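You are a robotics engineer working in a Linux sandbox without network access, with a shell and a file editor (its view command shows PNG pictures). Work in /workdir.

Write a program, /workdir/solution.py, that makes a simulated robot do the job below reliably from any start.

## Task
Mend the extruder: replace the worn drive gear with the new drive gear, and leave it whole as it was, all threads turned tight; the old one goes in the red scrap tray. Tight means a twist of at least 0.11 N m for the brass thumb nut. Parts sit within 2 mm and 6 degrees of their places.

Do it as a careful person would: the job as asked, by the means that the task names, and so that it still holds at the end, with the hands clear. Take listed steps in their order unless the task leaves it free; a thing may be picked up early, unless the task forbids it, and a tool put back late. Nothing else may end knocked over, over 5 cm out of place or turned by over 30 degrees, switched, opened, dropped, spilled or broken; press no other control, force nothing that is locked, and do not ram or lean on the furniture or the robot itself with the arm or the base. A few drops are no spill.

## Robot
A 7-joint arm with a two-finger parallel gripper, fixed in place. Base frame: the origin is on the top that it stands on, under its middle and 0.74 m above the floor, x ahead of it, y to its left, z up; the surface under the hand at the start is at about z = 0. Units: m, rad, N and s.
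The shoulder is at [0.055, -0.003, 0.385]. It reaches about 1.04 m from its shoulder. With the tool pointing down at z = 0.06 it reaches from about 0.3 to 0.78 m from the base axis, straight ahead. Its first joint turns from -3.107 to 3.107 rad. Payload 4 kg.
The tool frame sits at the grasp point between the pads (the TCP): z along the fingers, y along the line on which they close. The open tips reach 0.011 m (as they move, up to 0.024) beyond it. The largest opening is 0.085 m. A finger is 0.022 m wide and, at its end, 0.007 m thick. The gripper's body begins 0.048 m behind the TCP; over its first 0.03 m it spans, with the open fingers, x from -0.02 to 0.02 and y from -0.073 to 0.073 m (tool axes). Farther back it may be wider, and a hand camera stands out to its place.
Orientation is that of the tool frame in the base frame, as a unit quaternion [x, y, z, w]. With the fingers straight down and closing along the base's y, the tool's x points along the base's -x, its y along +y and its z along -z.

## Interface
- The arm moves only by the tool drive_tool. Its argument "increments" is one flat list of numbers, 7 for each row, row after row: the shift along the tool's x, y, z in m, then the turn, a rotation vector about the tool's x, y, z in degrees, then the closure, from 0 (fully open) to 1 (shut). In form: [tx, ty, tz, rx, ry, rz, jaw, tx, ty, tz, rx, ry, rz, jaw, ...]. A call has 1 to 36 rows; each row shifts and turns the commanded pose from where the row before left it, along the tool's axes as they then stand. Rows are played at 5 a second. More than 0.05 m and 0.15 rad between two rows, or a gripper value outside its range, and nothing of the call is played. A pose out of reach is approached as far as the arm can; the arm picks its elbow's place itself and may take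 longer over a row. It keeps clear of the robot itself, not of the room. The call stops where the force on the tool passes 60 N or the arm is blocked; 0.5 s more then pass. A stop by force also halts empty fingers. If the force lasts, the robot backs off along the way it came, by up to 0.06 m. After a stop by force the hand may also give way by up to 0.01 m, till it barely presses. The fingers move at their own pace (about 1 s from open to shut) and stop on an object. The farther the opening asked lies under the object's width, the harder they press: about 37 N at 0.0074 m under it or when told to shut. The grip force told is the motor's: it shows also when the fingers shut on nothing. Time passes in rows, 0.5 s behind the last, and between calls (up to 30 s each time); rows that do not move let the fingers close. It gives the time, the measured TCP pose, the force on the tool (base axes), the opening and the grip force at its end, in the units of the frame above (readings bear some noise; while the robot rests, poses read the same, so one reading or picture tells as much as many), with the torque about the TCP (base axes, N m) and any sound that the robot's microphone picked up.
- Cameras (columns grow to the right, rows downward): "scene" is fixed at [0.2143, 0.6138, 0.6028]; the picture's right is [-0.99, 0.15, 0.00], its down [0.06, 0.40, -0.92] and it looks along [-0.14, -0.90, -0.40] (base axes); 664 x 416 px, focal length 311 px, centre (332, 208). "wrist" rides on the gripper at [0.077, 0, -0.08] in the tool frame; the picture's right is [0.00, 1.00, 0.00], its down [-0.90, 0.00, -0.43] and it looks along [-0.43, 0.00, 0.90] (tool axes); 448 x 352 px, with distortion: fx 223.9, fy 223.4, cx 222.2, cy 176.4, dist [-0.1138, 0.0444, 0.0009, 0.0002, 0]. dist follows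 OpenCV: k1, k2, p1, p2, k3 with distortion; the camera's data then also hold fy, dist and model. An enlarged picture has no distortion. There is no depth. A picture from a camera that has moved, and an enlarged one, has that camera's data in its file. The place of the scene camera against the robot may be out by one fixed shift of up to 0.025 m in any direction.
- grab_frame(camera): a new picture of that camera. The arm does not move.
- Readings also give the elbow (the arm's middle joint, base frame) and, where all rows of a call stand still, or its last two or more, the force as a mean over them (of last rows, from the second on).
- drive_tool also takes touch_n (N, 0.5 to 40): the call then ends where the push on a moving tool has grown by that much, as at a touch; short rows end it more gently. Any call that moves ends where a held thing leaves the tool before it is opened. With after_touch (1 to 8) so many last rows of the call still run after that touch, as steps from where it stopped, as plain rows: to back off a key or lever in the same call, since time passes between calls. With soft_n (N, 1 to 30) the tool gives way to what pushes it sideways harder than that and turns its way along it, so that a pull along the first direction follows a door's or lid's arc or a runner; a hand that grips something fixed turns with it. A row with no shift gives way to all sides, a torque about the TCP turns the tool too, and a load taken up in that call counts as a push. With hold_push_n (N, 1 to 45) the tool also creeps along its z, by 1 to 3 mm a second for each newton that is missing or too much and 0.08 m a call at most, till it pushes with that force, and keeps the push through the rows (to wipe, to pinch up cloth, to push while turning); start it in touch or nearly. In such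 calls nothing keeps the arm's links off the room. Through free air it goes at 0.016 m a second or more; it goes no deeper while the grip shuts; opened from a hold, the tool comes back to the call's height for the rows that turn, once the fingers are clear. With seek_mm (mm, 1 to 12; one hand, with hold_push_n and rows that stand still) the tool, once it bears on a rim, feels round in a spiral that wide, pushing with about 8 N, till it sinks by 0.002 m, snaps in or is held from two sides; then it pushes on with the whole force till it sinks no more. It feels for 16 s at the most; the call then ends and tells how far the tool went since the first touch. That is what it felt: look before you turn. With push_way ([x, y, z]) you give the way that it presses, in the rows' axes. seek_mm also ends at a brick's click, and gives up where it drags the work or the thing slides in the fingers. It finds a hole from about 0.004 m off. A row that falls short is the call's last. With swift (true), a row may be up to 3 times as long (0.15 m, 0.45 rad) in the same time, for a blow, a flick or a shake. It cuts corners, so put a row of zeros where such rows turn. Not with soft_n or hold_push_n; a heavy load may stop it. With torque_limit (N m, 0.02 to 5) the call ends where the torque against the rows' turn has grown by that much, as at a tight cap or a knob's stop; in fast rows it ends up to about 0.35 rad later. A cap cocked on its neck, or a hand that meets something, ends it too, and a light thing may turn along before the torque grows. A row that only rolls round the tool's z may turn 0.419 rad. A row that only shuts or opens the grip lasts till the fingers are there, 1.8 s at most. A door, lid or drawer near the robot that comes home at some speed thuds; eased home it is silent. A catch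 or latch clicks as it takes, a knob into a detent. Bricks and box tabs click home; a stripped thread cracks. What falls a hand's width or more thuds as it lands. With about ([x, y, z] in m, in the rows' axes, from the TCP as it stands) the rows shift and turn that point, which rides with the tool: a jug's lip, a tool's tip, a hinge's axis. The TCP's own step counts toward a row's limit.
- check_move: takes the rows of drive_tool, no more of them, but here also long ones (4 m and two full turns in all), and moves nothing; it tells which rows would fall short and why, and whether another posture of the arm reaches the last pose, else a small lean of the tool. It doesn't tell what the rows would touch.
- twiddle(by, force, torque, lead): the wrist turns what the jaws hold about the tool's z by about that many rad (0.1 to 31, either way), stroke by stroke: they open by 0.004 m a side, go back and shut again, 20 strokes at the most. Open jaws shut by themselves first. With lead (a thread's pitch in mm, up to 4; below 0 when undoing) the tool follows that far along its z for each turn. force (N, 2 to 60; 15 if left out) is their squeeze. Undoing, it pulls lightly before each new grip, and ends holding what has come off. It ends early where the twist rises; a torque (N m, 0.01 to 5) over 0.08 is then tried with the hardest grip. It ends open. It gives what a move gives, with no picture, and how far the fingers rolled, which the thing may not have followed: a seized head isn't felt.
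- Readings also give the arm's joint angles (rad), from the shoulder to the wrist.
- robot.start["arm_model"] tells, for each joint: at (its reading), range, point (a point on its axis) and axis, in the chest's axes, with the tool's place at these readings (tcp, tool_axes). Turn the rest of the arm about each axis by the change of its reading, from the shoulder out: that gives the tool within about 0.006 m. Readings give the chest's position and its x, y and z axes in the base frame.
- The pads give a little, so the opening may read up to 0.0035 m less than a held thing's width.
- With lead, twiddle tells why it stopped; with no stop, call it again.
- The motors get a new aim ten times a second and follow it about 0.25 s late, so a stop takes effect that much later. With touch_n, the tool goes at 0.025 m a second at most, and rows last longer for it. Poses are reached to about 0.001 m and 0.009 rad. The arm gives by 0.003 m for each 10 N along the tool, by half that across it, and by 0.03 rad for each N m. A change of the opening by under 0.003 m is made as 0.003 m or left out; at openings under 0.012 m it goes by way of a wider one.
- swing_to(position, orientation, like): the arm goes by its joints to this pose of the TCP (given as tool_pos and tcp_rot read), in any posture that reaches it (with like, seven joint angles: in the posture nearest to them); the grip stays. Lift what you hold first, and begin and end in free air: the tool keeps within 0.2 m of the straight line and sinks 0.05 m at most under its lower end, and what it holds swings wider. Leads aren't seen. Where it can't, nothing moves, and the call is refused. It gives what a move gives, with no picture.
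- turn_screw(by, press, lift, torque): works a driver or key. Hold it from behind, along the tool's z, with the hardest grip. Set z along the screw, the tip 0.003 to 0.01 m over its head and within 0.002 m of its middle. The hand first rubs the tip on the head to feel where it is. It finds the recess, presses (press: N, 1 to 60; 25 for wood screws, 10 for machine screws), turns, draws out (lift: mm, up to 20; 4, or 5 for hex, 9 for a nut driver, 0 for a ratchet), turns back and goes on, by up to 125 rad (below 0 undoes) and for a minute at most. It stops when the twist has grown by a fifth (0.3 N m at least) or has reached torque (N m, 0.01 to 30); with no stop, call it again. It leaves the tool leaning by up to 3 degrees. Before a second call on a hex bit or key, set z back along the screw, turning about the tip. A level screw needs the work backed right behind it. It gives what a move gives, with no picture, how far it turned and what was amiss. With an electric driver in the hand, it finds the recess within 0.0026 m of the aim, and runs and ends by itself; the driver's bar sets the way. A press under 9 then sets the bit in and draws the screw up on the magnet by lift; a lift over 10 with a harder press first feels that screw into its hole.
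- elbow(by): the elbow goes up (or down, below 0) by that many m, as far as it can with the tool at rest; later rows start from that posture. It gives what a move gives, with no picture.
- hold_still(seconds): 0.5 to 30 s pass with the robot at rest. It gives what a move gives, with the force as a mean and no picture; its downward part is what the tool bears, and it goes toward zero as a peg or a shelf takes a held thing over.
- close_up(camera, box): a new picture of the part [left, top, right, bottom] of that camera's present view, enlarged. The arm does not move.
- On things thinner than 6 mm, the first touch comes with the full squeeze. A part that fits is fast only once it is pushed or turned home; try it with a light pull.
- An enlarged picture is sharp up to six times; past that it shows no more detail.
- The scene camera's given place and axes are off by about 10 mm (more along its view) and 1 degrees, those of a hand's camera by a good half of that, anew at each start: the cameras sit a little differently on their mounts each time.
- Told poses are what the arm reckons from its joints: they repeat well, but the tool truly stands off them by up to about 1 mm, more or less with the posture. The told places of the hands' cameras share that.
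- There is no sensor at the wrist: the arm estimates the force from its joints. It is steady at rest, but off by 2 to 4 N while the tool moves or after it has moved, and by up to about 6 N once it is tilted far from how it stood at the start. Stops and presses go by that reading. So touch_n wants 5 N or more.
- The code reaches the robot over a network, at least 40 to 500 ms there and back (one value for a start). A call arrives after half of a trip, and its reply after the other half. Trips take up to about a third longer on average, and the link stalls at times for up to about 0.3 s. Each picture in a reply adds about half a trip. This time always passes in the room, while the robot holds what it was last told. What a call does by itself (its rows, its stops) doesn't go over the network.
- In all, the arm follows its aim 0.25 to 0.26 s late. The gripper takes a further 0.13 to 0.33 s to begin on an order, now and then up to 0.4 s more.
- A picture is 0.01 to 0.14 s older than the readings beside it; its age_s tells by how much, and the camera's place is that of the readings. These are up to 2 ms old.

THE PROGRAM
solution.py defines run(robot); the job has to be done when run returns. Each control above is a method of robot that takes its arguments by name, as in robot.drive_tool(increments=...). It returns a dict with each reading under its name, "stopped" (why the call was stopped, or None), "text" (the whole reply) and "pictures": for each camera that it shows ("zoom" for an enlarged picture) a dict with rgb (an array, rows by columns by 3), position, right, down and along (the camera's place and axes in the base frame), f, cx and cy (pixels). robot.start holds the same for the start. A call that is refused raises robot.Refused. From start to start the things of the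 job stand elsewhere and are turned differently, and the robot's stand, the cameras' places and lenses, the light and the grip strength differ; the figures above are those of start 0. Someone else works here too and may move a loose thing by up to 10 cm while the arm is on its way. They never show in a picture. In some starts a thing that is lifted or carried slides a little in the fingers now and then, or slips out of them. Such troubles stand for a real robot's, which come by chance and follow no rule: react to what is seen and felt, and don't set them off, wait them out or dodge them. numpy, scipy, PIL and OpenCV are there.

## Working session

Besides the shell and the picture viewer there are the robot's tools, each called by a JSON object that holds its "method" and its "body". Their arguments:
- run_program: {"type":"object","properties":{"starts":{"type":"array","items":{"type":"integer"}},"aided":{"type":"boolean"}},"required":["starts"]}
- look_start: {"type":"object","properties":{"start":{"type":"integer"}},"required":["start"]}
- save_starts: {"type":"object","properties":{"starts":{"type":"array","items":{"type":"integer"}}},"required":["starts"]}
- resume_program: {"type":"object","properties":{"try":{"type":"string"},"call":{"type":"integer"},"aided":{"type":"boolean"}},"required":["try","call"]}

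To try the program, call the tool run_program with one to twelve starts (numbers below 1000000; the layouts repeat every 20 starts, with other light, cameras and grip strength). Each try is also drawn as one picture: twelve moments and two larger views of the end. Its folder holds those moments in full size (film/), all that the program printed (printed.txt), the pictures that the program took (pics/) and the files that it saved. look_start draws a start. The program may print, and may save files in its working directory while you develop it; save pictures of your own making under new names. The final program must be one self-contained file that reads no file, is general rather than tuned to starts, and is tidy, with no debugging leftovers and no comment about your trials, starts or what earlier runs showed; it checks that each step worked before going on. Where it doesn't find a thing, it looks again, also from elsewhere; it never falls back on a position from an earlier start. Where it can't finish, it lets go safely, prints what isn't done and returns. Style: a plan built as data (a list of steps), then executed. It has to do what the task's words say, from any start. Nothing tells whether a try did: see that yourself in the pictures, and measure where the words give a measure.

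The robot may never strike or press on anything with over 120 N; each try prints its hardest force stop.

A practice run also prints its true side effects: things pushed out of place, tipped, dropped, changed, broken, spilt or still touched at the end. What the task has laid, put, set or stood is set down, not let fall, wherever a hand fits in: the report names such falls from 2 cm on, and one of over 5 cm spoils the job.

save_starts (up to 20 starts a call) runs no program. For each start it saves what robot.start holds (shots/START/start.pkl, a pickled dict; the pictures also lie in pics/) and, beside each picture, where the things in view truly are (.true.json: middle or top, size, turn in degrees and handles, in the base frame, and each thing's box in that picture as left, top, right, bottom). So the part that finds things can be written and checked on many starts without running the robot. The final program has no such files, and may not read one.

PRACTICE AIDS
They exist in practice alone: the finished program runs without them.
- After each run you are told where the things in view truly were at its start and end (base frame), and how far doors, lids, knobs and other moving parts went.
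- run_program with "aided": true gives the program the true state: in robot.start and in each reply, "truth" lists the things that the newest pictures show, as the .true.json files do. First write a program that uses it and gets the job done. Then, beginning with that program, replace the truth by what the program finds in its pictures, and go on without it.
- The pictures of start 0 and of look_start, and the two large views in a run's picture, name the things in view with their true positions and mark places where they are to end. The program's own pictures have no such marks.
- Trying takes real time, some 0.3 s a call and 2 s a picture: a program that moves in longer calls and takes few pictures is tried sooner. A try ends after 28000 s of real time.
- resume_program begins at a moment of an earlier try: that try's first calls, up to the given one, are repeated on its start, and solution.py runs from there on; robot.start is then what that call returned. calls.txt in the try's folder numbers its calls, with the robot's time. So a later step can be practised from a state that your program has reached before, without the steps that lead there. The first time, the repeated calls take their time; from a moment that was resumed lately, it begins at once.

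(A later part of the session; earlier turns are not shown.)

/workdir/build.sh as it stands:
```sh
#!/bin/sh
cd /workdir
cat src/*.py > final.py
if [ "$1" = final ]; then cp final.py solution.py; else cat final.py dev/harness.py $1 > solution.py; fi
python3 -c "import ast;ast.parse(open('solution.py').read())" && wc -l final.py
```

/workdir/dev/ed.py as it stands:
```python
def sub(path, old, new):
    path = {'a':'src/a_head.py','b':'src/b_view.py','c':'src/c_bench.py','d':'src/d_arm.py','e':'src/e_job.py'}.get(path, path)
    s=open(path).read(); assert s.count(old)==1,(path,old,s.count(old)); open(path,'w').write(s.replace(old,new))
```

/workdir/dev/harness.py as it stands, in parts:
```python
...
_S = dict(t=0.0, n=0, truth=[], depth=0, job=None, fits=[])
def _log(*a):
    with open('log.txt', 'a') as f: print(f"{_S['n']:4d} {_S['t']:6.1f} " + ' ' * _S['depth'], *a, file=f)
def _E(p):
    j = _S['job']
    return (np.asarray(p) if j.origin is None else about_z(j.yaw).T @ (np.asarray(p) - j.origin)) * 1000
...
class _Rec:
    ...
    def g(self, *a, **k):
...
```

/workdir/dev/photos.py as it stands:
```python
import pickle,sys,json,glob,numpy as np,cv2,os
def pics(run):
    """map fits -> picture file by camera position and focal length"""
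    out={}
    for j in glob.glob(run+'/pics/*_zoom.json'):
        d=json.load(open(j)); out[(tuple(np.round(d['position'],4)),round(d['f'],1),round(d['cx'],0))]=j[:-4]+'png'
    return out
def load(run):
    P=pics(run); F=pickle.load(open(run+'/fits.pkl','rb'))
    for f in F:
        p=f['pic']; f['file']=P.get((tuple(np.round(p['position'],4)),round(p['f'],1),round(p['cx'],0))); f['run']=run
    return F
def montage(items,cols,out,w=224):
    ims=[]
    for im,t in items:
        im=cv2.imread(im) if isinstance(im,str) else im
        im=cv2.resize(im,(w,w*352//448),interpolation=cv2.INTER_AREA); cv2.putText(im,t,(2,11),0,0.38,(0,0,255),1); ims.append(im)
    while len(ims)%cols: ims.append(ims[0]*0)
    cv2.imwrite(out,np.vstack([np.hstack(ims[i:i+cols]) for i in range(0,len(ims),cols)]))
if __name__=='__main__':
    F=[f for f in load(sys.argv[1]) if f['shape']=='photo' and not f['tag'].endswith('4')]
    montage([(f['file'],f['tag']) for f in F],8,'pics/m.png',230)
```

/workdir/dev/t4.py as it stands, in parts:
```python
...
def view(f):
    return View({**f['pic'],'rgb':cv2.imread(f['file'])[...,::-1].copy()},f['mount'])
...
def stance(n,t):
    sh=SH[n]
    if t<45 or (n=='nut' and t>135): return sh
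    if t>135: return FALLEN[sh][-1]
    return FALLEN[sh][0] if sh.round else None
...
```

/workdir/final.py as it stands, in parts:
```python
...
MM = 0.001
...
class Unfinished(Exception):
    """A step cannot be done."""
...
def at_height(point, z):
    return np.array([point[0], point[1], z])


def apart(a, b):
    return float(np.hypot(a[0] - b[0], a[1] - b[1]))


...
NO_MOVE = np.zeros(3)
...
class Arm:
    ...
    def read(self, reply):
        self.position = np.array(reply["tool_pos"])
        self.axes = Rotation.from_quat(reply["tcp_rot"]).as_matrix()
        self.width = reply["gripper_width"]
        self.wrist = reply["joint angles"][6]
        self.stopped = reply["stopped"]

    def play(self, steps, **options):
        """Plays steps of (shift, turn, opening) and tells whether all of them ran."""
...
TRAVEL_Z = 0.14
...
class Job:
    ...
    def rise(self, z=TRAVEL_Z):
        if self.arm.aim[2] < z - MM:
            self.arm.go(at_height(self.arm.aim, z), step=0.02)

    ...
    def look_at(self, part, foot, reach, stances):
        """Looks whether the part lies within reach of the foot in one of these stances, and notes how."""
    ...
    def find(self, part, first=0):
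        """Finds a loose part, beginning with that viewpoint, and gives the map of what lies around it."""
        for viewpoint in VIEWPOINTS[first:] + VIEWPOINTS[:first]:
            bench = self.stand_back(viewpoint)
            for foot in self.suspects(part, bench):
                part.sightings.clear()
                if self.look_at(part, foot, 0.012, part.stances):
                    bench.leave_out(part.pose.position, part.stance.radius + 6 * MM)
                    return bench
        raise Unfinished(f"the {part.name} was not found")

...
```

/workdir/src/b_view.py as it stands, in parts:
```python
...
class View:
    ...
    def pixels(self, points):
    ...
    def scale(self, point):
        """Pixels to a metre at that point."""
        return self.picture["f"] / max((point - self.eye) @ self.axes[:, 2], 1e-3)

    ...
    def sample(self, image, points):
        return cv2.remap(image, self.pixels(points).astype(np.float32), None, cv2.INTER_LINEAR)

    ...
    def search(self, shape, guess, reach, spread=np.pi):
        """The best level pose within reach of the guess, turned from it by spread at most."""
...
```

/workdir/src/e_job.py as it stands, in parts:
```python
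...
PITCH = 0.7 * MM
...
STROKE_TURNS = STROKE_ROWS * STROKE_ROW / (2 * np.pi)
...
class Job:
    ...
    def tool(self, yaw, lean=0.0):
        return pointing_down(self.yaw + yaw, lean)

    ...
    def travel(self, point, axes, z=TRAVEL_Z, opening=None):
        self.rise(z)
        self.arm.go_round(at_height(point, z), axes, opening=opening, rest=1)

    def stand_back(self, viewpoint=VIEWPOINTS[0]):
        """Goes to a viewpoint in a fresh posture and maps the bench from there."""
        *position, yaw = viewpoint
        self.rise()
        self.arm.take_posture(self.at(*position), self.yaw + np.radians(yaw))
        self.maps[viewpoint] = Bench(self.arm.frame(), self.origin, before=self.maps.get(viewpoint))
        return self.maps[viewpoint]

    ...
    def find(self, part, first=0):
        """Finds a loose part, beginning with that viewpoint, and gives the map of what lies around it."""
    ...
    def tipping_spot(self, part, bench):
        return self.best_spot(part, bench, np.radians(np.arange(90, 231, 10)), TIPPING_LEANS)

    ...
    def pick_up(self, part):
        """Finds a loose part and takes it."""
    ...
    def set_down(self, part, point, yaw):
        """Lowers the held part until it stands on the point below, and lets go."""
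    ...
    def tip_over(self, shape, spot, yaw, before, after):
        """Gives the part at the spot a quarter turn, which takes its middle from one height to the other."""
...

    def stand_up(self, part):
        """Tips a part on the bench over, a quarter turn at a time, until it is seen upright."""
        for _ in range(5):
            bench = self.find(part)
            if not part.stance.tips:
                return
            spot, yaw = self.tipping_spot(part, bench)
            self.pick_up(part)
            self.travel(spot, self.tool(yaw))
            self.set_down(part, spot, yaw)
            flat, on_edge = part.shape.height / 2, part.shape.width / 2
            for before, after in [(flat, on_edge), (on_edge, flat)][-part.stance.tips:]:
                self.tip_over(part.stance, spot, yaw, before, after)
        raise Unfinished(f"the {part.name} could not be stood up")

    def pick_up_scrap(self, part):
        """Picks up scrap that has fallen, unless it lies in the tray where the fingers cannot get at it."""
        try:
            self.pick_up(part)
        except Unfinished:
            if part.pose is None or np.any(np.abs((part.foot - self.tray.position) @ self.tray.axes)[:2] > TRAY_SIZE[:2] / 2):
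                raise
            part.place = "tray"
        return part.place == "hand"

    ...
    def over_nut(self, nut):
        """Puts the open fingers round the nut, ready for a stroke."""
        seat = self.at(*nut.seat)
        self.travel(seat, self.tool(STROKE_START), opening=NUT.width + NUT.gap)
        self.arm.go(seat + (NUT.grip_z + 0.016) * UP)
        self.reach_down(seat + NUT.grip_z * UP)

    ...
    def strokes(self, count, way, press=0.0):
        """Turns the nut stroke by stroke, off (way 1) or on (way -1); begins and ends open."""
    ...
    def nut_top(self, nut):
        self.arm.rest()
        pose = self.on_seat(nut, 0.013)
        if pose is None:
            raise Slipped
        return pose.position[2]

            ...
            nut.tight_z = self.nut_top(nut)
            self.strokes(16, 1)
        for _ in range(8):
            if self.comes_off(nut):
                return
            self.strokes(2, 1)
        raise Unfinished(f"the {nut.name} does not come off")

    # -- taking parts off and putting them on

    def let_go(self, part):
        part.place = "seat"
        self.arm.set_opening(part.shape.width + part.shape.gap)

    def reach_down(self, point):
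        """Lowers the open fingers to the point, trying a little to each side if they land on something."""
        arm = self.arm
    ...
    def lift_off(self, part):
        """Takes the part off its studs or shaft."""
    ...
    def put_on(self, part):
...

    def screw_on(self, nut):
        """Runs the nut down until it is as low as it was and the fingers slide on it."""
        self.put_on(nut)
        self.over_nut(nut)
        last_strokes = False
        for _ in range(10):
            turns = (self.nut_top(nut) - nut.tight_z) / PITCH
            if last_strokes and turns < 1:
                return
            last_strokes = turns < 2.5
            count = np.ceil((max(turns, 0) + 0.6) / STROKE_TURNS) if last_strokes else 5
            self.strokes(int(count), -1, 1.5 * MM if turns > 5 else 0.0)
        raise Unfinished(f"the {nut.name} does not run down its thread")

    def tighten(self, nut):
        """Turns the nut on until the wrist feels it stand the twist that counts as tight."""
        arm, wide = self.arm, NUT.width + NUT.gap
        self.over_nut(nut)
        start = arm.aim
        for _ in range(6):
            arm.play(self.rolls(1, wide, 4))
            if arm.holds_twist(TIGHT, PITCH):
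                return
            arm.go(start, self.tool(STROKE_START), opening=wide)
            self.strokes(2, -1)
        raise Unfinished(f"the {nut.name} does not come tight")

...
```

```bash
cd /workdir && PYTHONPATH=$PYTHONPATH:dev python3 - <<'E'
from ed import sub
sub('e',"if self.look_at(part, foot, 0.012, part.stances):","if self.look_at(part, foot, 0.009 + part.shape.width / 5, part.stances):")
E
cat > dev/inject.py <<'E'
# dev only: lets parts drop on their way, to practise the recovery
import random
_DROPS = 3
_travel = Job.travel
def _travel2(job, point, axes, z=TRAVEL_Z, opening=None):
    arm = job.arm
    held = [p for p in job.parts.values() if p.place == 'hand' and arm.held_width]
    if held and apart(point, arm.aim) > 0.03:
        part = held[0]; key = (part.name, apart(point, job.origin) < 0.03)
        if key in _S['drops']:
            _S['drops'].remove(key); rnd = _S['rnd']; job.rise()
            goal = at_height(point, z); n = int(np.ceil(np.linalg.norm(goal - arm.aim) / 0.04)); k = rnd.randint(0, n - 1)
            w = part.shape.width + 0.004; arm.held_width = None
            _log('DROP', key, _E(arm.aim), _E(goal), k, n)
            arm.play([((goal - arm.aim) / n, NO_MOVE, w if i >= k else 0.0) for i in range(n)] + [(NO_MOVE, NO_MOVE, w)] * 6)
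            raise Slipped
    return _travel(job, point, axes, z, opening)
Job.travel = _travel2
_run2 = run
def run(robot):
    rnd = _S['rnd'] = random.Random(int(np.asarray(robot.start['pictures']['wrist']['rgb']).sum()))
    keys = [(n, b) for n in ('front nut', 'rear nut', 'fan', 'heat sink') for b in (False, True)] + [('worn gear', False), ('new gear', True)] * 2
    _S['drops'] = set(rnd.sample(keys, _DROPS)); _log('drops', _S['drops'])
    _run2(robot)
E
./build.sh dev/inject.py
```

```text
1286 final.py
```

{"method": "run_program", "body": {"starts": [7,9,12,18], "aided": true}}

```text
start 7: the program ran to its end; ended at 933 s after 477 calls; force stops 0; side effects: none; picture: runs/015_start7/film.png
truly, at the start (base frame, m): new drive gear middle [0.35, 0.405, 0.007], turned 152.0 degrees; extruder heat sink middle [0.43, 0.282, 0.069], turned -180.0 degrees; extruder fan middle [0.43, 0.282, 0.079], turned -180.0 degrees; brass thumb nut middle [0.446, 0.298, 0.089], turned -180.0 degrees; brass thumb nut middle [0.414, 0.266, 0.089], turned -180.0 degrees; red scrap tray top [0.57, 0.392, 0.004], turned 180.0 degrees
truly, at the end (base frame, m): extruder heat sink middle [0.43, 0.282, 0.069], turned 0.0 degrees; extruder fan middle [0.43, 0.282, 0.08], turned -180.0 degrees; brass thumb nut middle [0.446, 0.298, 0.089], turned -32.0 degrees; brass thumb nut middle [0.414, 0.266, 0.089], turned -62.0 degrees; worn drive gear middle [0.57, 0.393, 0.011], turned -180.0 degrees; red scrap tray top [0.57, 0.392, 0.004], turned -180.0 degrees; red scrap tray middle [0.57, 0.392, 0.01], turned -180.0 degrees; leaflet middle [0.358, 0.076, 0.133], turned -173.0 degrees; nozzle case middle [0.725, 0.377, 0.025], turned 180.0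 degrees; nozzle wire case middle [0.75, 0.442, 0.031], turned 180.0 degrees
The extruder is mended.

start 9: the program ran to its end; ended at 886 s after 456 calls; force stops 0; side effects: none; picture: runs/015_start9/film.png
truly, at the start (base frame, m): new drive gear middle [0.261, 0.24, 0.007], turned -156.0 degrees; extruder heat sink middle [0.317, 0.15, 0.069], turned -135.0 degrees; extruder fan middle [0.317, 0.15, 0.079], turned -135.0 degrees; brass thumb nut middle [0.317, 0.172, 0.089], turned -135.0 degrees; brass thumb nut middle [0.317, 0.128, 0.089], turned -135.0 degrees; red scrap tray top [0.338, 0.327, 0.004], turned -135.0 degrees; red scrap tray middle [0.338, 0.327, 0.01], turned -135.0 degrees; nozzle wire case middle [0.43, 0.489, 0.031], turned -135.0 degrees
truly, at the end (base frame, m): extruder heat sink middle [0.317, 0.149, 0.069], turned -136.0 degrees; extruder fan middle [0.317, 0.15, 0.08], turned -46.0 degrees; brass thumb nut middle [0.317, 0.172, 0.089], turned -1.0 degrees; brass thumb nut middle [0.317, 0.128, 0.089], turned 160.0 degrees; worn drive gear middle [0.34, 0.328, 0.011], turned 135.0 degrees; red scrap tray top [0.338, 0.327, 0.004], turned -135.0 degrees; red scrap tray middle [0.338, 0.327, 0.01], turned -135.0 degrees; leaflet middle [0.382, -0.032, 0.133], turned -128.0 degrees; nozzle case middle [0.458, 0.426, 0.025], turned -135.0 degrees; nozzle wire case middle [0.43, 0.489, 0.031], turned -135.0 degrees
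Stopped: the rear nut does not come tight. Not done: tighten the rear nut; tighten the front nut; inspect the extruder.

start 12: the program ran to its end; ended at 870 s after 443 calls; force stops 0; side effects: none; picture: runs/015_start12/film.png
truly, at the start (base frame, m): new drive gear middle [0.239, -0.305, 0.007], turned 124.0 degrees; extruder heat sink middle [0.282, -0.43, 0.069], turned 90.0 degrees; extruder fan middle [0.282, -0.43, 0.079], turned 90.0 degrees; brass thumb nut middle [0.297, -0.446, 0.089], turned 90.0 degrees; brass thumb nut middle [0.266, -0.415, 0.089], turned 90.0 degrees; red scrap tray top [0.392, -0.57, 0.004], turned 90.0 degrees; red scrap tray middle [0.392, -0.57, 0.01], turned 90.0 degrees; leaflet middle [-0.009, -0.408, 0.133], turned 71.0 degrees; nozzle case middle [0.377, -0.725, 0.025], turned 90.0 degrees
truly, at the end (base frame, m): extruder heat sink middle [0.282, -0.43, 0.069], turned 90.0 degrees; extruder fan middle [0.282, -0.43, 0.08], turned 90.0 degrees; brass thumb nut middle [0.297, -0.446, 0.089], turned -176.0 degrees; brass thumb nut middle [0.266, -0.415, 0.089], turned -139.0 degrees; worn drive gear middle [0.392, -0.572, 0.011], turned 90.0 degrees; red scrap tray top [0.392, -0.571, 0.004], turned 90.0 degrees; red scrap tray middle [0.392, -0.571, 0.01], turned 90.0 degrees; nozzle case middle [0.377, -0.725, 0.025], turned 90.0 degrees; nozzle wire case middle [0.442, -0.75, 0.031], turned 90.0 degrees; leaflet middle [-0.009, -0.408, 0.133], turned 71.0 degrees
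The extruder is mended.

start 18: the program ran to its end; ended at 1072 s after 506 calls; force stops 0; side effects: none; picture: runs/015_start18/film.png
truly, at the start (base frame, m): new drive gear middle [0.443, 0.384, 0.007], turned 164.0 degrees; extruder heat sink middle [0.43, 0.282, 0.069], turned -180.0 degrees; extruder fan middle [0.43, 0.282, 0.079], turned -180.0 degrees; brass thumb nut middle [0.446, 0.298, 0.089], turned -180.0 degrees; brass thumb nut middle [0.414, 0.266, 0.089], turned -180.0 degrees; red scrap tray top [0.57, 0.392, 0.004], turned 180.0 degrees
truly, at the end (base frame, m): extruder heat sink middle [0.429, 0.282, 0.069], turned 0.0 degrees; extruder fan middle [0.429, 0.281, 0.08], turned 180.0 degrees; brass thumb nut middle [0.446, 0.298, 0.089], turned -55.0 degrees; brass thumb nut middle [0.414, 0.266, 0.089], turned -64.0 degrees; worn drive gear middle [0.572, 0.392, 0.011], turned 166.0 degrees; red scrap tray top [0.57, 0.392, 0.004], turned -180.0 degrees; red scrap tray middle [0.57, 0.392, 0.01], turned -180.0 degrees; nozzle case middle [0.725, 0.377, 0.025], turned 180.0 degrees; nozzle wire case middle [0.75, 0.442, 0.031], turned 180.0 degrees; leaflet middle [0.396, -0.035, 0.133], turned 176.0 degrees
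The extruder is mended.
```

```bash
cd /workdir; cat > dev/brief.sh <<'E'
#!/bin/sh
# brief story of a run's log
grep -E "DROP|drops|^ +[0-9]+ +[0-9.]+  ?> |! |> recover|> stand_up|> tip_over|best_grasp|tipping_spot|reach_for ->|twidd" "$1/log.txt" | grep -v "> stand_back" | tr -s ' ' | cut -c1-${2:-170}
E
chmod +x dev/brief.sh; dev/brief.sh runs/015_start9 260; grep -h twidd runs/015_start{7,12,18}/log.txt | tr -s ' ' | cut -c1-260
```

```text
 0 0.0 drops {('worn gear', False), ('fan', False), ('rear nut', False)}
 0 0.0 > find_extruder()
 8 9.3 > calibrate()
 24 29.5 > find(new gear)
 28 34.6 > take_off(front nut)
 59 140.5 > take_off(rear nut)
 84 240.7 DROP ('rear nut', False) [ 15.5 15.5 140. ] [-63.6 -63.6 140. ] 0 3
 85 243.1 ! park Slipped()
 85 243.1 ! take_off Slipped()
 85 243.1 > recover(rear nut)
 94 250.3 = best_grasp(rear nut, ., ()) -> (4.189,0) 
 102 262.4 = reach_for -> True 
 114 278.1 > stand_up(rear nut)
 119 280.5 > take_off(rear nut)
 119 280.5 > take_off(fan)
 130 293.9 DROP ('fan', False) [ -0. -0. 140.] [-110.3 0. 140. ] 0 3
 131 296.3 ! park Slipped()
 131 296.3 ! take_off Slipped()
 131 296.3 > recover(fan)
 140 303.6 = best_grasp(fan, ., ()) -> (3.887,0) 
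 149 317.2 = reach_for -> True 
 161 333.8 > stand_up(fan)
 166 336.3 = tipping_spot(fan, .) -> ([ -46.7 -165.5 0. ],2.443) 
 171 339.8 = best_grasp(fan, ., ()) -> (3.926,0) 
 180 350.5 = reach_for -> True 
 188 365.1 > tip_over(FAN_INVERTED, [ -46.7 -165.5 0. ], 2.443, 0.005, 0.02)
 197 385.2 > tip_over(FAN_INVERTED, [ -46.7 -165.5 0. ], 2.443, 0.02, 0.005)
 211 419.1 > take_off(fan)
 211 419.1 > take_off(heat sink)
 228 443.0 > scrap(worn gear)
 239 456.1 DROP ('worn gear', False) [ 0. -0. 140.] [-139.3 -111. 140. ] 0 5
 240 458.9 ! scrap Slipped()
 240 458.9 > recover(worn gear)
 244 463.6 > scrap(worn gear)
 250 466.6 = best_grasp(worn gear, ., ()) -> (3.088,0) 
 258 481.3 = reach_for -> True 
 270 494.1 > put_on(new gear)
 274 498.9 = best_grasp(new gear, ., ()) -> (3.491,0) 
 282 507.1 = reach_for -> True 
 294 522.9 > put_on(heat sink)
 298 525.6 = best_grasp(heat sink, ., ()) -> (3.924,0) 
 306 537.7 = reach_for -> True 
 318 554.7 > put_on(fan)
 323 557.4 = best_grasp(fan, ., ()) -> (4.016,0) 
 331 566.8 = reach_for -> True 
 343 583.3 > screw_on(rear nut)
 348 585.9 = best_grasp(rear nut, ., ()) -> (3.665,0) 
 356 595.2 = reach_for -> True 
 377 628.7 > screw_on(front nut)
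 382 633.1 = best_grasp(front nut, ., ()) -> (3.665,0) 
 390 641.2 = reach_for -> True 
 425 755.8 > tighten(rear nut)
 432 769.6 ~twidd 0 p=[ 16. 15.9 109.8] y=215.8 F=[2.9, 1.9, -1.3] Tz=-0.02 w=26.5 g=0.0 j3=-0.16 ['fingers rolled: 0.698', 'strokes: 1']
 436 790.1 ~twidd 0 p=[ 15.1 15.1 110.4] y=216.2 F=[2.6, 0.5, -0.8] Tz=0.02 w=26.5 g=0.1 j3=-0.15 ['fingers rolled: 0.698', 'strokes: 1']
 440 810.5 ~twidd 0 p=[ 15.6 15.9 110.2] y=215.8 F=[1.3, 1.0, 0.3] Tz=0.08 w=27.5 g=0.1 j3=-0.14 ['fingers rolled: 0.698', 'strokes: 1']
 444 830.6 ~twidd 0 p=[ 15.3 15.1 110.9] y=215.8 F=[1.5, -0.5, 0.4] Tz=-0.04 w=27.5 g=0.0 j3=-0.14 ['fingers rolled: 0.698', 'strokes: 1']
 448 850.7 ~twidd 0 p=[ 15.2 15.5 110.2] y=215.9 F=[2.5, -0.4, 0.2] Tz=-0.11 w=26.5 g=0.1 j3=-0.14 ['fingers rolled: 0.698', 'strokes: 1']
 452 870.5 ~twidd 0 p=[ 15.5 15.3 110. ] y=216.0 F=[2.9, 0.6, -0.4] Tz=0.0 w=26.5 g=0.1 j3=-0.16 ['fingers rolled: 0.698', 'strokes: 1']
 454 883.1 ! tighten Unfinished('the rear nut does not come tight')
 454 883.1 > withdraw()
 464 904.5 ~twidd 0 p=[ 15.3 15.4 110.5] y=253.1 F=[0.3, 0.0, -0.6] Tz=-0.08 w=27.7 g=0.0 j3=-0.16 ['fingers rolled: 0.017', 'strokes: 2', 'stopped: the twist at the wrist rose to the torque asked for']
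 471 926.3 ~twidd 0 p=[-15.9 -16.1 110.1] y=252.5 F=[0.6, 1.5, -0.4] Tz=0.04 w=26.2 g=0.2 j3=-0.19 ['fingers rolled: 0.017', 'strokes: 2', 'stopped: the twist at the wrist rose to the torque asked for']
 430 842.4 ~twidd 0 p=[ 15.4 15.3 110.2] y=255.5 F=[0.9, -1.4, 1.7] Tz=-0.07 w=27.5 g=0.1 j3=-0.13 ['fingers rolled: 0.0', 'strokes: 2', 'stopped: the twist at the wrist rose to the torque asked for']
 437 863.7 ~twidd 0 p=[-15.7 -15.3 110.6] y=256.2 F=[2.4, -0.8, 1.7] Tz=-0.02 w=26.4 g=0.1 j3=-0.16 ['fingers rolled: 0.0', 'strokes: 2', 'stopped: the twist at the wrist rose to the torque asked for']
 493 1042.5 ~twidd 0 p=[ 15.7 15.3 109.8] y=250.8 F=[0.2, 2.7, 0.7] Tz=0.03 w=27.6 g=0.2 j3=-0.14 ['fingers rolled: 0.017', 'strokes: 2', 'stopped: the twist at the wrist rose to the torque asked for']
 500 1064.9 ~twidd 0 p=[-15.3 -15.9 110.2] y=256.6 F=[-0.2, 1.8, 1.7] Tz=0.05 w=26.5 g=0.1 j3=-0.20 ['fingers rolled: 0.0', 'strokes: 2', 'stopped: the twist at the wrist rose to the torque asked for']
```

```bash
cd /workdir && awk '$1>=359 && $1<=378' runs/015_start9/log.txt | tr -s ' ' | cut -c1-190; grep -E "nut_top" runs/015_start9/log.txt | tr -s ' '; awk '$1>=425 && $1<=437' runs/015_start9/log.txt | tr -s ' ' | cut -c1-160
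```

```text
 359 599.6 ~drive 6 p=[-63.4 -64.2 140.2] y=210.0 F=[2.2, -0.2, -2.8] Tz=-0.18 w=17.5 g=43.0 j3=-0.35 
 360 601.2 ~drive 5 p=[ 16.5 15. 140. ] y=180.1 F=[2.4, 1.6, 0.8] Tz=-0.09 w=17.5 g=42.9 j3=-0.20 
 361 602.4 ~drive 3 p=[ 16.1 15.1 130.1] y=180.2 F=[1.4, 0.2, 0.8] Tz=0.06 w=17.5 g=43.5 j3=-0.17 
 362 602.4 search NUT <[ 15.4 15.8 113.5] 43.7 s0.91>
 362 602.4 = check_grip(rear nut) -> None 
 362 602.4 hold [ 0.3 0.6 17. ] lean 0.1 <[ 15.8 15.8 113.1] 45.2 s0.00> true nut [ 16. 14.5 113. ] yaw 13 tilt 180
 363 603.7 ~drive 2 p=[ 16. 14.8 124.9] y=180.2 F=[1.1, 0.3, 1.5] Tz=0.0 w=17.5 g=42.7 j3=-0.15 
 364 606.2 ~drive 10 ['touch_n'] p=[ 16. 15.1 110.8] y=180.2 F=[0.1, 0.8, 3.2] Tz=0.05 w=17.5 g=43.6 j3=-0.11 ['stopped in row 10: the force on the tool changed by as much ']
 364 606.2 = insert -> True 
 365 607.6 ~drive 2 p=[ 16. 15.1 110.8] y=180.2 F=[0.2, 0.7, 3.0] Tz=0.05 w=25.7 g=0.0 j3=-0.11 
 365 607.6 > is_seated(rear nut)
 366 608.6 ~drive 2 p=[ 15.4 15.1 140.3] y=180.2 F=[2.3, 0.0, -1.9] Tz=0.05 w=25.7 g=0.2 j3=-0.20 
 367 610.8 ~drive 2 p=[ 15.5 15.1 139.9] y=180.2 F=[2.0, 0.4, -1.7] Tz=-0.02 w=60.5 g=0.0 j3=-0.20 
 368 610.8 search NUT <[14.5 15.8 95. ] -10.3 s1.19>
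 368 610.8 = on_seat(rear nut, 0.006) -> <[15.5 15.8 93.5] -10.3 s1.19> true nut [15.3 15.2 94. ] yaw 13 tilt 180
 368 610.8 = is_seated -> True 
 368 610.8 > over_nut(rear nut)
 369 612.5 ~drive 4 p=[ 15.5 15.2 139.8] y=160.0 F=[2.8, 1.3, 1.0] Tz=0.1 w=25.7 g=0.0 j3=-0.12 
 370 613.3 ~drive 1 p=[ 15.3 15.1 126.2] y=160.0 F=[0.5, 0.5, 3.0] Tz=0.26 w=25.7 g=0.1 j3=-0.10 
 370 613.3 > reach_down([ 15.5 15.5 110.5])
 371 614.1 ~drive 1 p=[ 15.2 15.2 126.6] y=160.0 F=[0.5, 0.5, 3.0] Tz=0.26 w=25.7 g=0.0 j3=-0.10 
 372 615.9 ~drive 6 ['touch_n'] p=[ 15. 15.2 110. ] y=160.0 F=[1.0, -0.2, 2.5] Tz=-0.08 w=25.7 g=0.0 j3=-0.07 
 373 616.9 ~drive 2 p=[ 15. 15.2 110.1] y=160.0 F=[0.9, -0.3, 2.5] Tz=-0.08 w=25.7 g=0.1 j3=-0.07 
 374 616.9 search NUT <[14.7 16.2 94.2] 7.5 s1.11>
 374 616.9 = on_seat(rear nut, 0.013) -> <[15.6 15.9 93. ] 7.5 s1.11> true nut [15.3 15.2 94. ] yaw 13 tilt 180
 374 616.9 = nut_top(rear nut) -> 0.09297 
 374 616.9 > strokes(2, -1, 0)
 375 627.7 ~drive 28 p=[ 15.5 15.3 110.1] y=159.8 F=[1.5, -0.1, -0.2] Tz=-0.07 w=25.7 g=0.0 j3=-0.07 
 376 628.7 ~drive 2 p=[ 15.5 15.2 110.1] y=159.8 F=[1.6, -0.1, -0.2] Tz=-0.07 w=25.7 g=0.0 j3=-0.07 
 377 628.7 search NUT <[14.3 16.5 94.1] -9.2 s1.07>
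 377 628.7 = on_seat(rear nut, 0.013) -> <[15.7 16. 92.3] -9.2 s1.07> true nut [15.3 15.2 94. ] yaw 87 tilt 180
 377 628.7 = nut_top(rear nut) -> 0.09231 
 377 628.7 > screw_on(front nut)
 377 628.7 > put_on(front nut)
 377 628.7 > pick_up(front nut)
 377 628.7 > find(front nut, 0)
 377 628.7 > stand_back((0,-0.09,0.22,215))
 378 630.1 ~drive 2 p=[ 15.4 15.5 140.3] y=159.8 F=[2.5, -0.1, -0.8] Tz=-0.2 w=25.7 g=0.0 j3=-0.13 
 37 43.9 = nut_top(front nut) -> 0.09289 
 47 125.3 = nut_top(front nut) -> 0.09643 
 68 150.5 = nut_top(rear nut) -> 0.09308 
 78 234.8 = nut_top(rear nut) -> 0.09729 
 374 616.9 = nut_top(rear nut) -> 0.09297 
 377 628.7 = nut_top(rear nut) -> 0.09231 
 410 665.2 = nut_top(front nut) -> 0.09733 
 415 695.3 = nut_top(front nut) -> 0.09603 
 420 723.0 = nut_top(front nut) -> 0.09397 
 425 755.8 = nut_top(front nut) -> 0.09266 
 425 755.8 search NUT <[-16.2 -14.9 93.7] -3.8 s1.04>
 425 755.8 = on_seat(front nut, 0.013) -> <[-15.4 -15.2 92.7] -3.8 s1.04> true nut [-15.8 -15.9 94. ] yaw 134 tilt 0
 425 755.8 = nut_top(front nut) -> 0.09266 
 425 755.8 > tighten(rear nut)
 425 755.8 > over_nut(rear nut)
 426 757.0 ~drive 2 p=[-15. -15.4 139.8] y=160.0 F=[0.1, 0.1, -0.5] Tz=-0.05 w=25.1 g=0.1 j3=-0.03 
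 427 758.2 ~drive 3 p=[ 16. 15.7 139.7] y=160.0 F=[1.6, 1.3, 0.4] Tz=0.05 w=25.1 g=0.1 j3=-0.05 
 428 759.0 ~drive 1 p=[ 16.1 15.8 125.9] y=160.0 F=[2.9, 0.6, 0.5] Tz=0.1 w=25.1 g=0.0 j3=-0.04 
 428 759.0 > reach_down([ 15.5 15.5 110.5])
 429 759.8 ~drive 1 p=[ 16. 15.9 126. ] y=160.0 F=[2.8, 0.6, 0.6] Tz=0.1 w=25.1 g=0.0 j3=-0.04 
 430 761.6 ~drive 6 ['touch_n'] p=[ 15.5 15.8 109.7] y=160.0 F=[0.6, 1.0, 0.9] Tz=-0.08 w=25.1 g=0.0 j3=-0.03 
 431 763.2 ~drive 4 p=[ 15.8 16. 110. ] y=256.6 F=[1.1, 1.7, 1.0] Tz=-0.14 w=25.1 g=0.1 j3=-0.28 
 432 769.6 ~twidd 0 p=[ 16. 15.9 109.8] y=215.8 F=[2.9, 1.9, -1.3] Tz=-0.02 w=26.5 g=0.0 j3=-0.16 ['fingers rolled: 0.698', 'strokes: 1']
 433 771.6 ~drive 7 p=[ 14.8 15.4 110.4] y=160.0 F=[1.0, 0.5, 1.1] Tz=-0.12 w=26.5 g=0.0 j3=-0.03 
 433 771.6 > strokes(2, -1)
 434 781.9 ~drive 28 p=[ 14.8 15.4 110.3] y=160.2 F=[0.4, 1.2, -0.3] Tz=-0.03 w=24.8 g=0.0 j3=-0.02 
 435 783.4 ~drive 4 p=[ 14.4 15.1 110.7] y=256.4 F=[3.2, -0.7, 0.3] Tz=-0.13 w=24.8 g=0.0 j3=-0.28 
 436 790.1 ~twidd 0 p=[ 15.1 15.1 110.4] y=216.2 F=[2.6, 0.5, -0.8] Tz=0.02 w=26.5 g=0.1 j3=-0.15 ['fingers rolled: 0.698', 'strokes: 1']
 437 792.3 ~drive 8 p=[ 15.5 15.6 109.6] y=159.7 F=[1.4, -0.6, 0.6] Tz=-0.02 w=26.5 g=0.1 j3=-0.01 
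 437 792.3 > strokes(2, -1)
```

```bash
cd /workdir && for r in runs/013_start* runs/015_start*; do echo "$r: $(grep -E 'on_seat\((rear|front) nut, 0.006' $r/log.txt | sed -E 's/.*-> <\[([^]]*)\].*tilt ([0-9]+)/\1 t\2/' | awk '{printf "%s %s | ", $(NF-1), $NF}')"; done; for s in 7 12 18; do dev/brief.sh runs/015_start$s | grep -E "drops|tip_over"; done
PYTHONPATH=$PYTHONPATH:dev python3 - <<'E'
from t4 import *
import glob
up,inv=[],[]
for run in sorted(glob.glob('runs/01[45]_start*')):
    for f in load(run):
        if not f['file'] or not f['truth'] or f['shape'] not in ('photo','NUT'): continue
        p=f['out'][0] if 'out' in f else f['point']
        n,c,y,t=min(f['truth'],key=lambda t:np.linalg.norm(t[1]-p))
        if n=='nut' and np.linalg.norm(c-p)<0.008 and t in (0,180) and c[2]<0.02:
            v=view(f); q=v.pixels(c); r=int(v.scale(c)*0.015); im=cv2.imread(f['file'])
            if r<60 or q.min()<r or q[0]+r>448 or q[1]+r>352: continue
            (inv if t else up).append((r,im[int(q[1])-r*352//448:int(q[1])+r*352//448+20,int(q[0])-r:int(q[0])+r],f'{t} {run[5:]}'))
up.sort(key=lambda x:-x[0]); inv.sort(key=lambda x:-x[0])
def uniq(a):
    seen=set(); o=[]
    for x in a:
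        if x[2] not in seen: seen.add(x[2]); o.append(x[1:])
    return o
montage(uniq(up)[:4]+uniq(inv)[:4],4,'pics/m.png',440)
E
```

```text
runs/013_start0: 97.4 t0 | 97.4 t0 | 
runs/013_start1: 97.1 t0 | 97.5 t0 | 
runs/013_start10: 96.9 t0 | 97.2 t0 | 
runs/013_start17: -> None | 97.1 t0 | 
runs/013_start2: 97.4 t0 | 97.4 t0 | 
runs/013_start3: 97.2 t0 | 97.6 t0 | 
runs/013_start4: 97.2 t0 | -> None | 
runs/013_start5: 97.1 t0 | 97.3 t0 | 
runs/015_start12: 96.9 t0 | -> None | -> None | 97.2 t0 | 
runs/015_start18: -> None | -> None | 97.2 t0 | 97.3 t0 | 
runs/015_start7: -> None | -> None | 97.1 t0 | 96.7 t0 | 
runs/015_start9: -> None | -> None | 93.5 t180 | 97.4 t0 | 
 0 0.0 drops {('new gear', True), ('heat sink', False), ('rear nut', True)}
 0 0.0 drops {('front nut', True), ('new gear', True)}
 0 0.0 drops {('rear nut', True), ('heat sink', True), ('worn gear', False)}
 263 518.4 > tip_over(SINK_INVERTED, [ -17.9 -144. 0. ], 2.967, 0.0055, 0.02)
 272 538.6 > tip_over(SINK_INVERTED, [ -17.9 -144. 0. ], 2.967, 0.02, 0.0055)
```

View /workdir/pics/m.png

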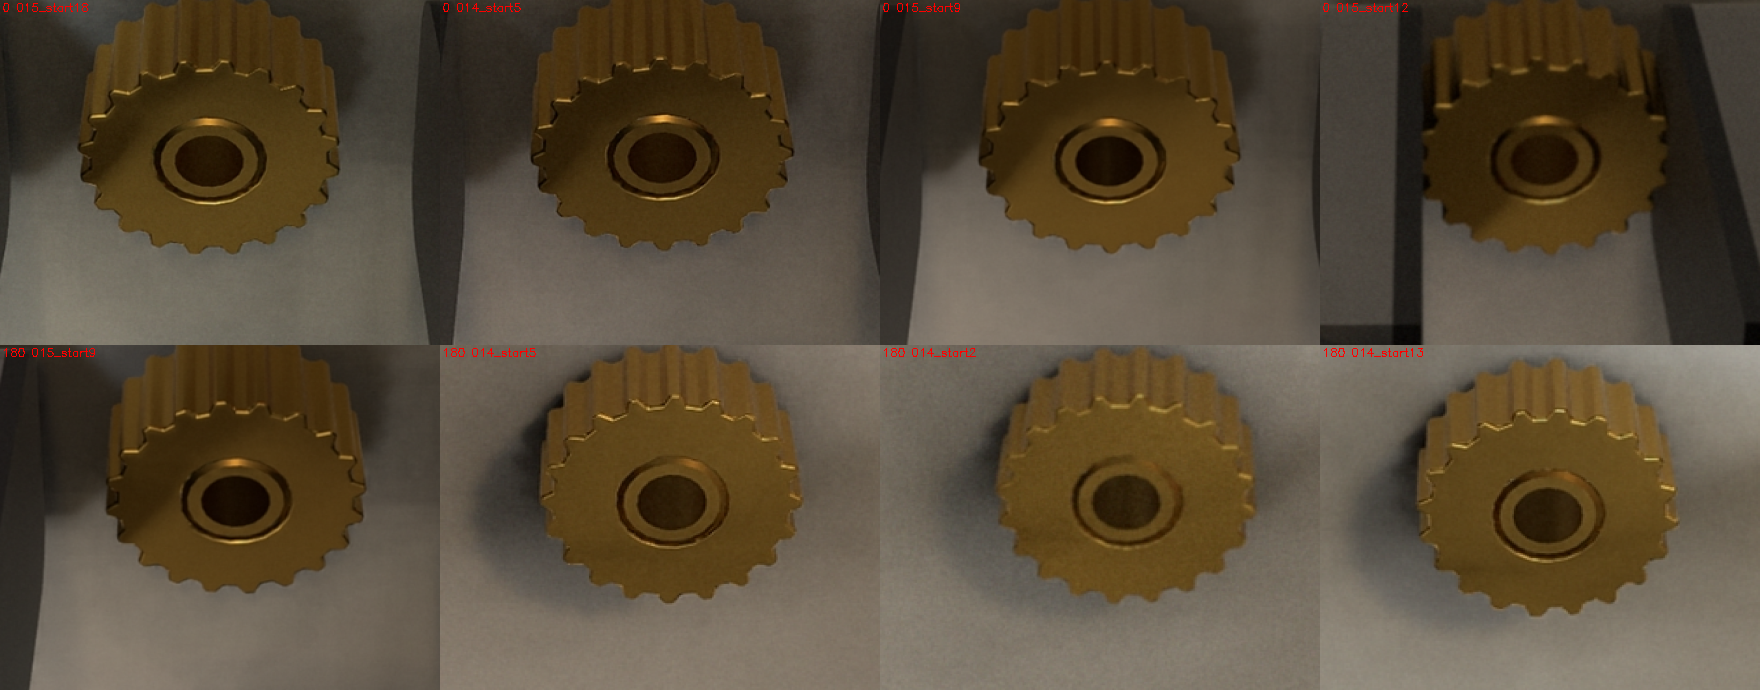

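```bash
cd /workdir && PYTHONPATH=$PYTHONPATH:dev python3 - <<'E'
from t4 import *
F=load('runs/015_start9'); it=[]
for sh in ('FAN','SINK'):
    G=[f for f in F if f['shape']==sh and f['file'] and f['out'][2]>0.9 and f['out'][0][2]<0.02]
    G.sort(key=lambda f:f['reach']); it+=[(G[0]['file'],sh),([g for g in G if g['reach']>0.011][0]['file'],sh)]
montage(it,4,'pics/m.png',448)
E
```

```text
(no output)
```

View /workdir/pics/m.png

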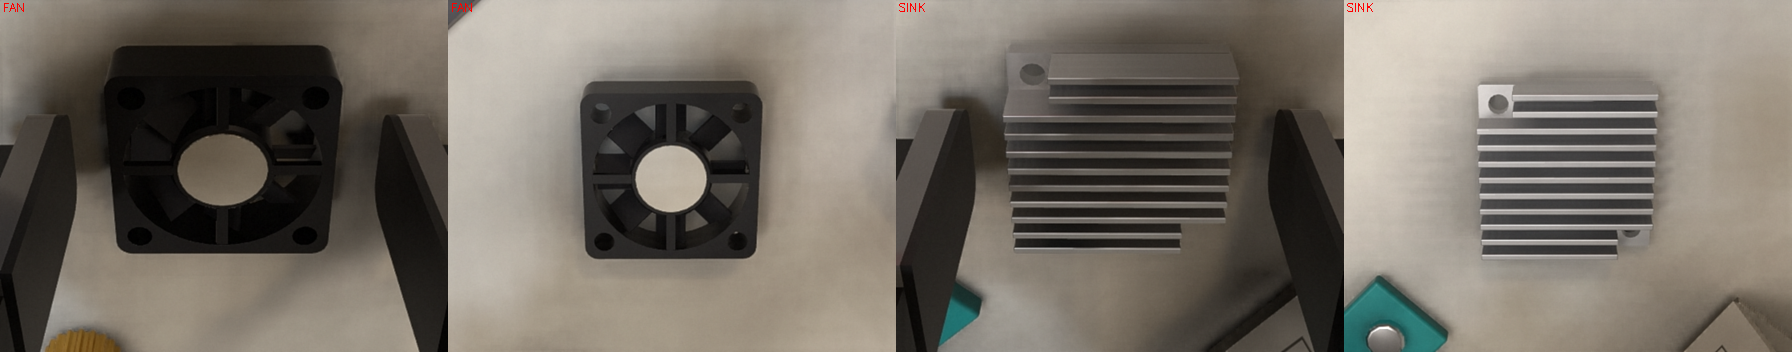

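```bash
cd /workdir && PYTHONPATH=$PYTHONPATH:dev python3 - <<'E'
from ed import sub
s=open('src/e_job.py').read()
i=s.index("    def stand_up("); j=s.index("    def pick_up_scrap(")
s=s[:i]+'''    def turn_over(self, part, tips):
        """Sets the held part down where there is room and tips it over, from its edge once or from its face twice."""
        spot, yaw = self.tipping_spot(part, self.stand_back())
        self.travel(spot, self.tool(yaw))
        self.set_down(part, spot, yaw)
        part.has_fallen = True
        flat, on_edge = part.shape.height / 2, part.shape.width / 2
        for before, after in [(flat, on_edge), (on_edge, flat)][-tips:]:
            self.tip_over(part.stance, spot, yaw, before, after)

    def stand_up(self, part):
        """Turns a part on the bench over until it is seen upright."""
        for _ in range(5):
            self.find(part)
            if not part.stance.tips:
                return
            self.pick_up(part)
            self.turn_over(part, part.stance.tips)
        raise Unfinished(f"the {part.name} could not be stood up")

'''+s[j:]
i=s.index("    def screw_on("); j=s.index("    def tighten(")
s=s[:i]+'''    def screw_on(self, nut):
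        """A nut that drops past the start of the thread is the wrong way up, though its faces look alike."""
        for _ in range(3):
            self.put_on(nut)
            self.over_nut(nut)
            if self.nut_top(nut) > nut.tight_z + 2 * MM:
                return self.run_down(nut)
            self.lift_off(nut)
            self.turn_over(nut, 2)
            self.stand_up(nut)
        raise Unfinished(f"the {nut.name} does not take the thread")

'''+s[j:]
i=s.index("    # -- taking parts off and putting them on")
s=s[:i]+'''    def run_down(self, nut):
        """Turns the nut on until it is as low as it was found and the fingers slide on it."""
        last_strokes = False
        for _ in range(10):
            turns = (self.nut_top(nut) - nut.tight_z) / PITCH
            if last_strokes and turns < 1:
                return
            last_strokes = turns < 2.5
            count = np.ceil((max(turns, 0) + 0.6) / STROKE_TURNS) if last_strokes else 5
            self.strokes(int(count), -1, 1.5 * MM if turns > 5 else 0.0)
        raise Unfinished(f"the {nut.name} does not run down its thread")

'''+s[i:]
open('src/e_job.py','w').write(s)
E
./build.sh; for s in 7 12 18; do echo "== $s"; dev/brief.sh runs/015_start$s | grep -vE "> (take_off|put_on|screw_on|tighten|find|calib|insp|withd|scrap)|twidd|! (park|take_off|insert|put_on|screw_on|scrap)|-> True" | cut -c1-120; grep -E "nut_top" runs/015_start$s/log.txt | awk '{printf "%s ", $NF}'; grep -E "on_seat\((rear|front) nut" runs/015_start$s/log.txt | tail -8 | awk '{printf "%s ", $(NF-2)}'; echo; done
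```

```text
1301 final.py
== 7
 0 0.0 drops {('new gear', True), ('heat sink', False), ('rear nut', True)}
 121 307.1 DROP ('heat sink', False) [ 0. 0. 140.] [107.7 -60.5 140. ] 2 4
 122 309.8 > recover(heat sink)
 131 317.5 = best_grasp(heat sink, ., ()) -> (3.639,0) 
 151 350.1 > stand_up(heat sink)
 178 382.8 = best_grasp(new gear, ., ()) -> (3.665,0) 
 190 396.9 DROP ('new gear', True) [ 78.9 -123.9 140. ] [ -0.5 0.3 140. ] 0 4
 191 399.5 > recover(new gear)
 201 407.4 = best_grasp(new gear, ., ()) -> (3.84,0) 
 222 438.0 > stand_up(new gear)
 234 444.8 = best_grasp(new gear, ., ()) -> (3.491,0) 
 259 475.7 = best_grasp(heat sink, ., ()) -> (1.574,0) 
 285 514.4 = best_grasp(fan, ., ()) -> (3.141,0) 
 309 543.4 = best_grasp(rear nut, ., ()) -> (3.665,0) 
 321 557.5 DROP ('rear nut', True) [ -36.9 -101.4 140. ] [ 15.9 15.8 140. ] 2 4
 322 560.2 > recover(rear nut)
 333 567.9 = best_grasp(rear nut, ., ()) -> (3.665,0) 
 354 595.2 > stand_up(rear nut)
 364 601.1 = best_grasp(rear nut, ., ()) -> (3.665,0) 
 414 747.2 = best_grasp(front nut, ., ()) -> (3.665,0) 
0.09303 0.09721 0.09316 0.09746 0.09745 0.09583 0.09465 0.09335 0.09722 0.09554 0.09454 0.09294 117 136 136 136 134 148 148 118 
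== 12
 0 0.0 drops {('front nut', True), ('new gear', True)}
 152 337.1 = best_grasp(new gear, ., ()) -> (4.538,0) 
 163 349.7 DROP ('new gear', True) [124.9 42.5 140. ] [ 0.1 -0.3 140. ] 0 4
 164 352.3 > recover(new gear)
 174 360.6 = best_grasp(new gear, ., ()) -> (4.014,0) 
 195 390.0 > stand_up(new gear)
 207 396.3 = best_grasp(new gear, ., ()) -> (4.014,0) 
 231 425.7 = best_grasp(heat sink, ., ()) -> (3.925,0) 
 255 456.9 = best_grasp(fan, ., ()) -> (3.147,0) 
 279 484.4 = best_grasp(rear nut, ., ()) -> (3.665,0) 
 326 622.1 = best_grasp(front nut, ., ()) -> (3.665,0) 
 338 634.9 DROP ('front nut', True) [ 17.3 -108.6 140. ] [-15.2 -15.6 140. ] 1 3
 339 637.3 > recover(front nut)
 348 644.5 = best_grasp(front nut, ., ()) -> (4.538,0) 
 368 672.5 > stand_up(front nut)
 378 677.8 = best_grasp(front nut, ., ()) -> (3.665,0) 
0.09281 0.09729 0.09311 0.09698 0.09681 0.09576 0.09465 0.09311 0.09709 0.09611 0.09461 0.09314 0.09304 82 82 82 82 98 94 94 131 
== 18
 0 0.0 drops {('rear nut', True), ('heat sink', True), ('worn gear', False)}
 135 338.2 DROP ('worn gear', False) [ 0. -0. 140.] [-138.9 -110.1 140. ] 1 5
 136 341.2 > recover(worn gear)
 146 349.6 = best_grasp(worn gear, ., ()) -> (3.316,0) 
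 170 384.9 = best_grasp(new gear, ., ()) -> (3.491,0) 
 195 416.5 = best_grasp(heat sink, ., ()) -> (3.926,0) 
 206 435.2 DROP ('heat sink', True) [ -36.1 -162.4 140. ] [ -0.2 -0.2 140. ] 4 5
 207 438.1 > recover(heat sink)
 216 446.7 = best_grasp(heat sink, ., ()) -> (3.197,0) 
 236 481.8 > stand_up(heat sink)
 241 484.5 = tipping_spot(heat sink, .) -> ([ -17.9 -144. 0. ],2.967) 
 246 490.6 = best_grasp(heat sink, ., ()) -> (3.144,0) 
 263 518.4 > tip_over(SINK_INVERTED, [ -17.9 -144. 0. ], 2.967, 0.0055, 0.02)
 272 538.6 > tip_over(SINK_INVERTED, [ -17.9 -144. 0. ], 2.967, 0.02, 0.0055)
 291 570.0 = best_grasp(heat sink, ., ()) -> (4.534,0) 
 316 608.0 = best_grasp(fan, ., ()) -> (3.139,0) 
 340 639.5 = best_grasp(rear nut, ., ()) -> (3.665,0) 
 351 654.6 DROP ('rear nut', True) [-54.7 -84.2 140. ] [ 15.4 15.5 140. ] 0 4
 352 657.3 > recover(rear nut)
 363 665.7 = best_grasp(rear nut, ., ()) -> (3.665,0) 
 384 699.6 > stand_up(rear nut)
 394 706.1 = best_grasp(rear nut, ., ()) -> (3.665,0) 
 443 873.3 = best_grasp(front nut, ., ()) -> (3.84,0) 
0.09321 0.09694 0.09285 0.09696 0.09712 0.09573 0.0944 0.09287 0.09761 0.09613 0.09478 0.0933 115 120 120 120 123 125 125 116 
```

```bash
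cd /workdir && cat > dev/creep.py <<'E'
import re,sys
for run in sys.argv[1:]:
    last={}; out=[]
    for l in open(run+'/log.txt'):
        m=re.search(r'on_seat\((\w+) nut, ([\d.]+)\) -> <.*yaw (-?\d+)',l)
        if m and m[2]=='0.013': last[m[1]]=int(m[3])
        if m and m[2]=='0.0015': out.append(f"{m[1]} {(int(m[3])-last[m[1]]+180)%360-180:+d}")
    print(run[5:],*out,end=' | ')
E
python3 dev/creep.py runs/015_start*; ./build.sh dev/inject.py
```

```text
015_start12 front +0 rear +0 | 015_start18 front +0 rear +1 | 015_start7 front +0 rear +1 | 015_start9 | 1301 final.py
```

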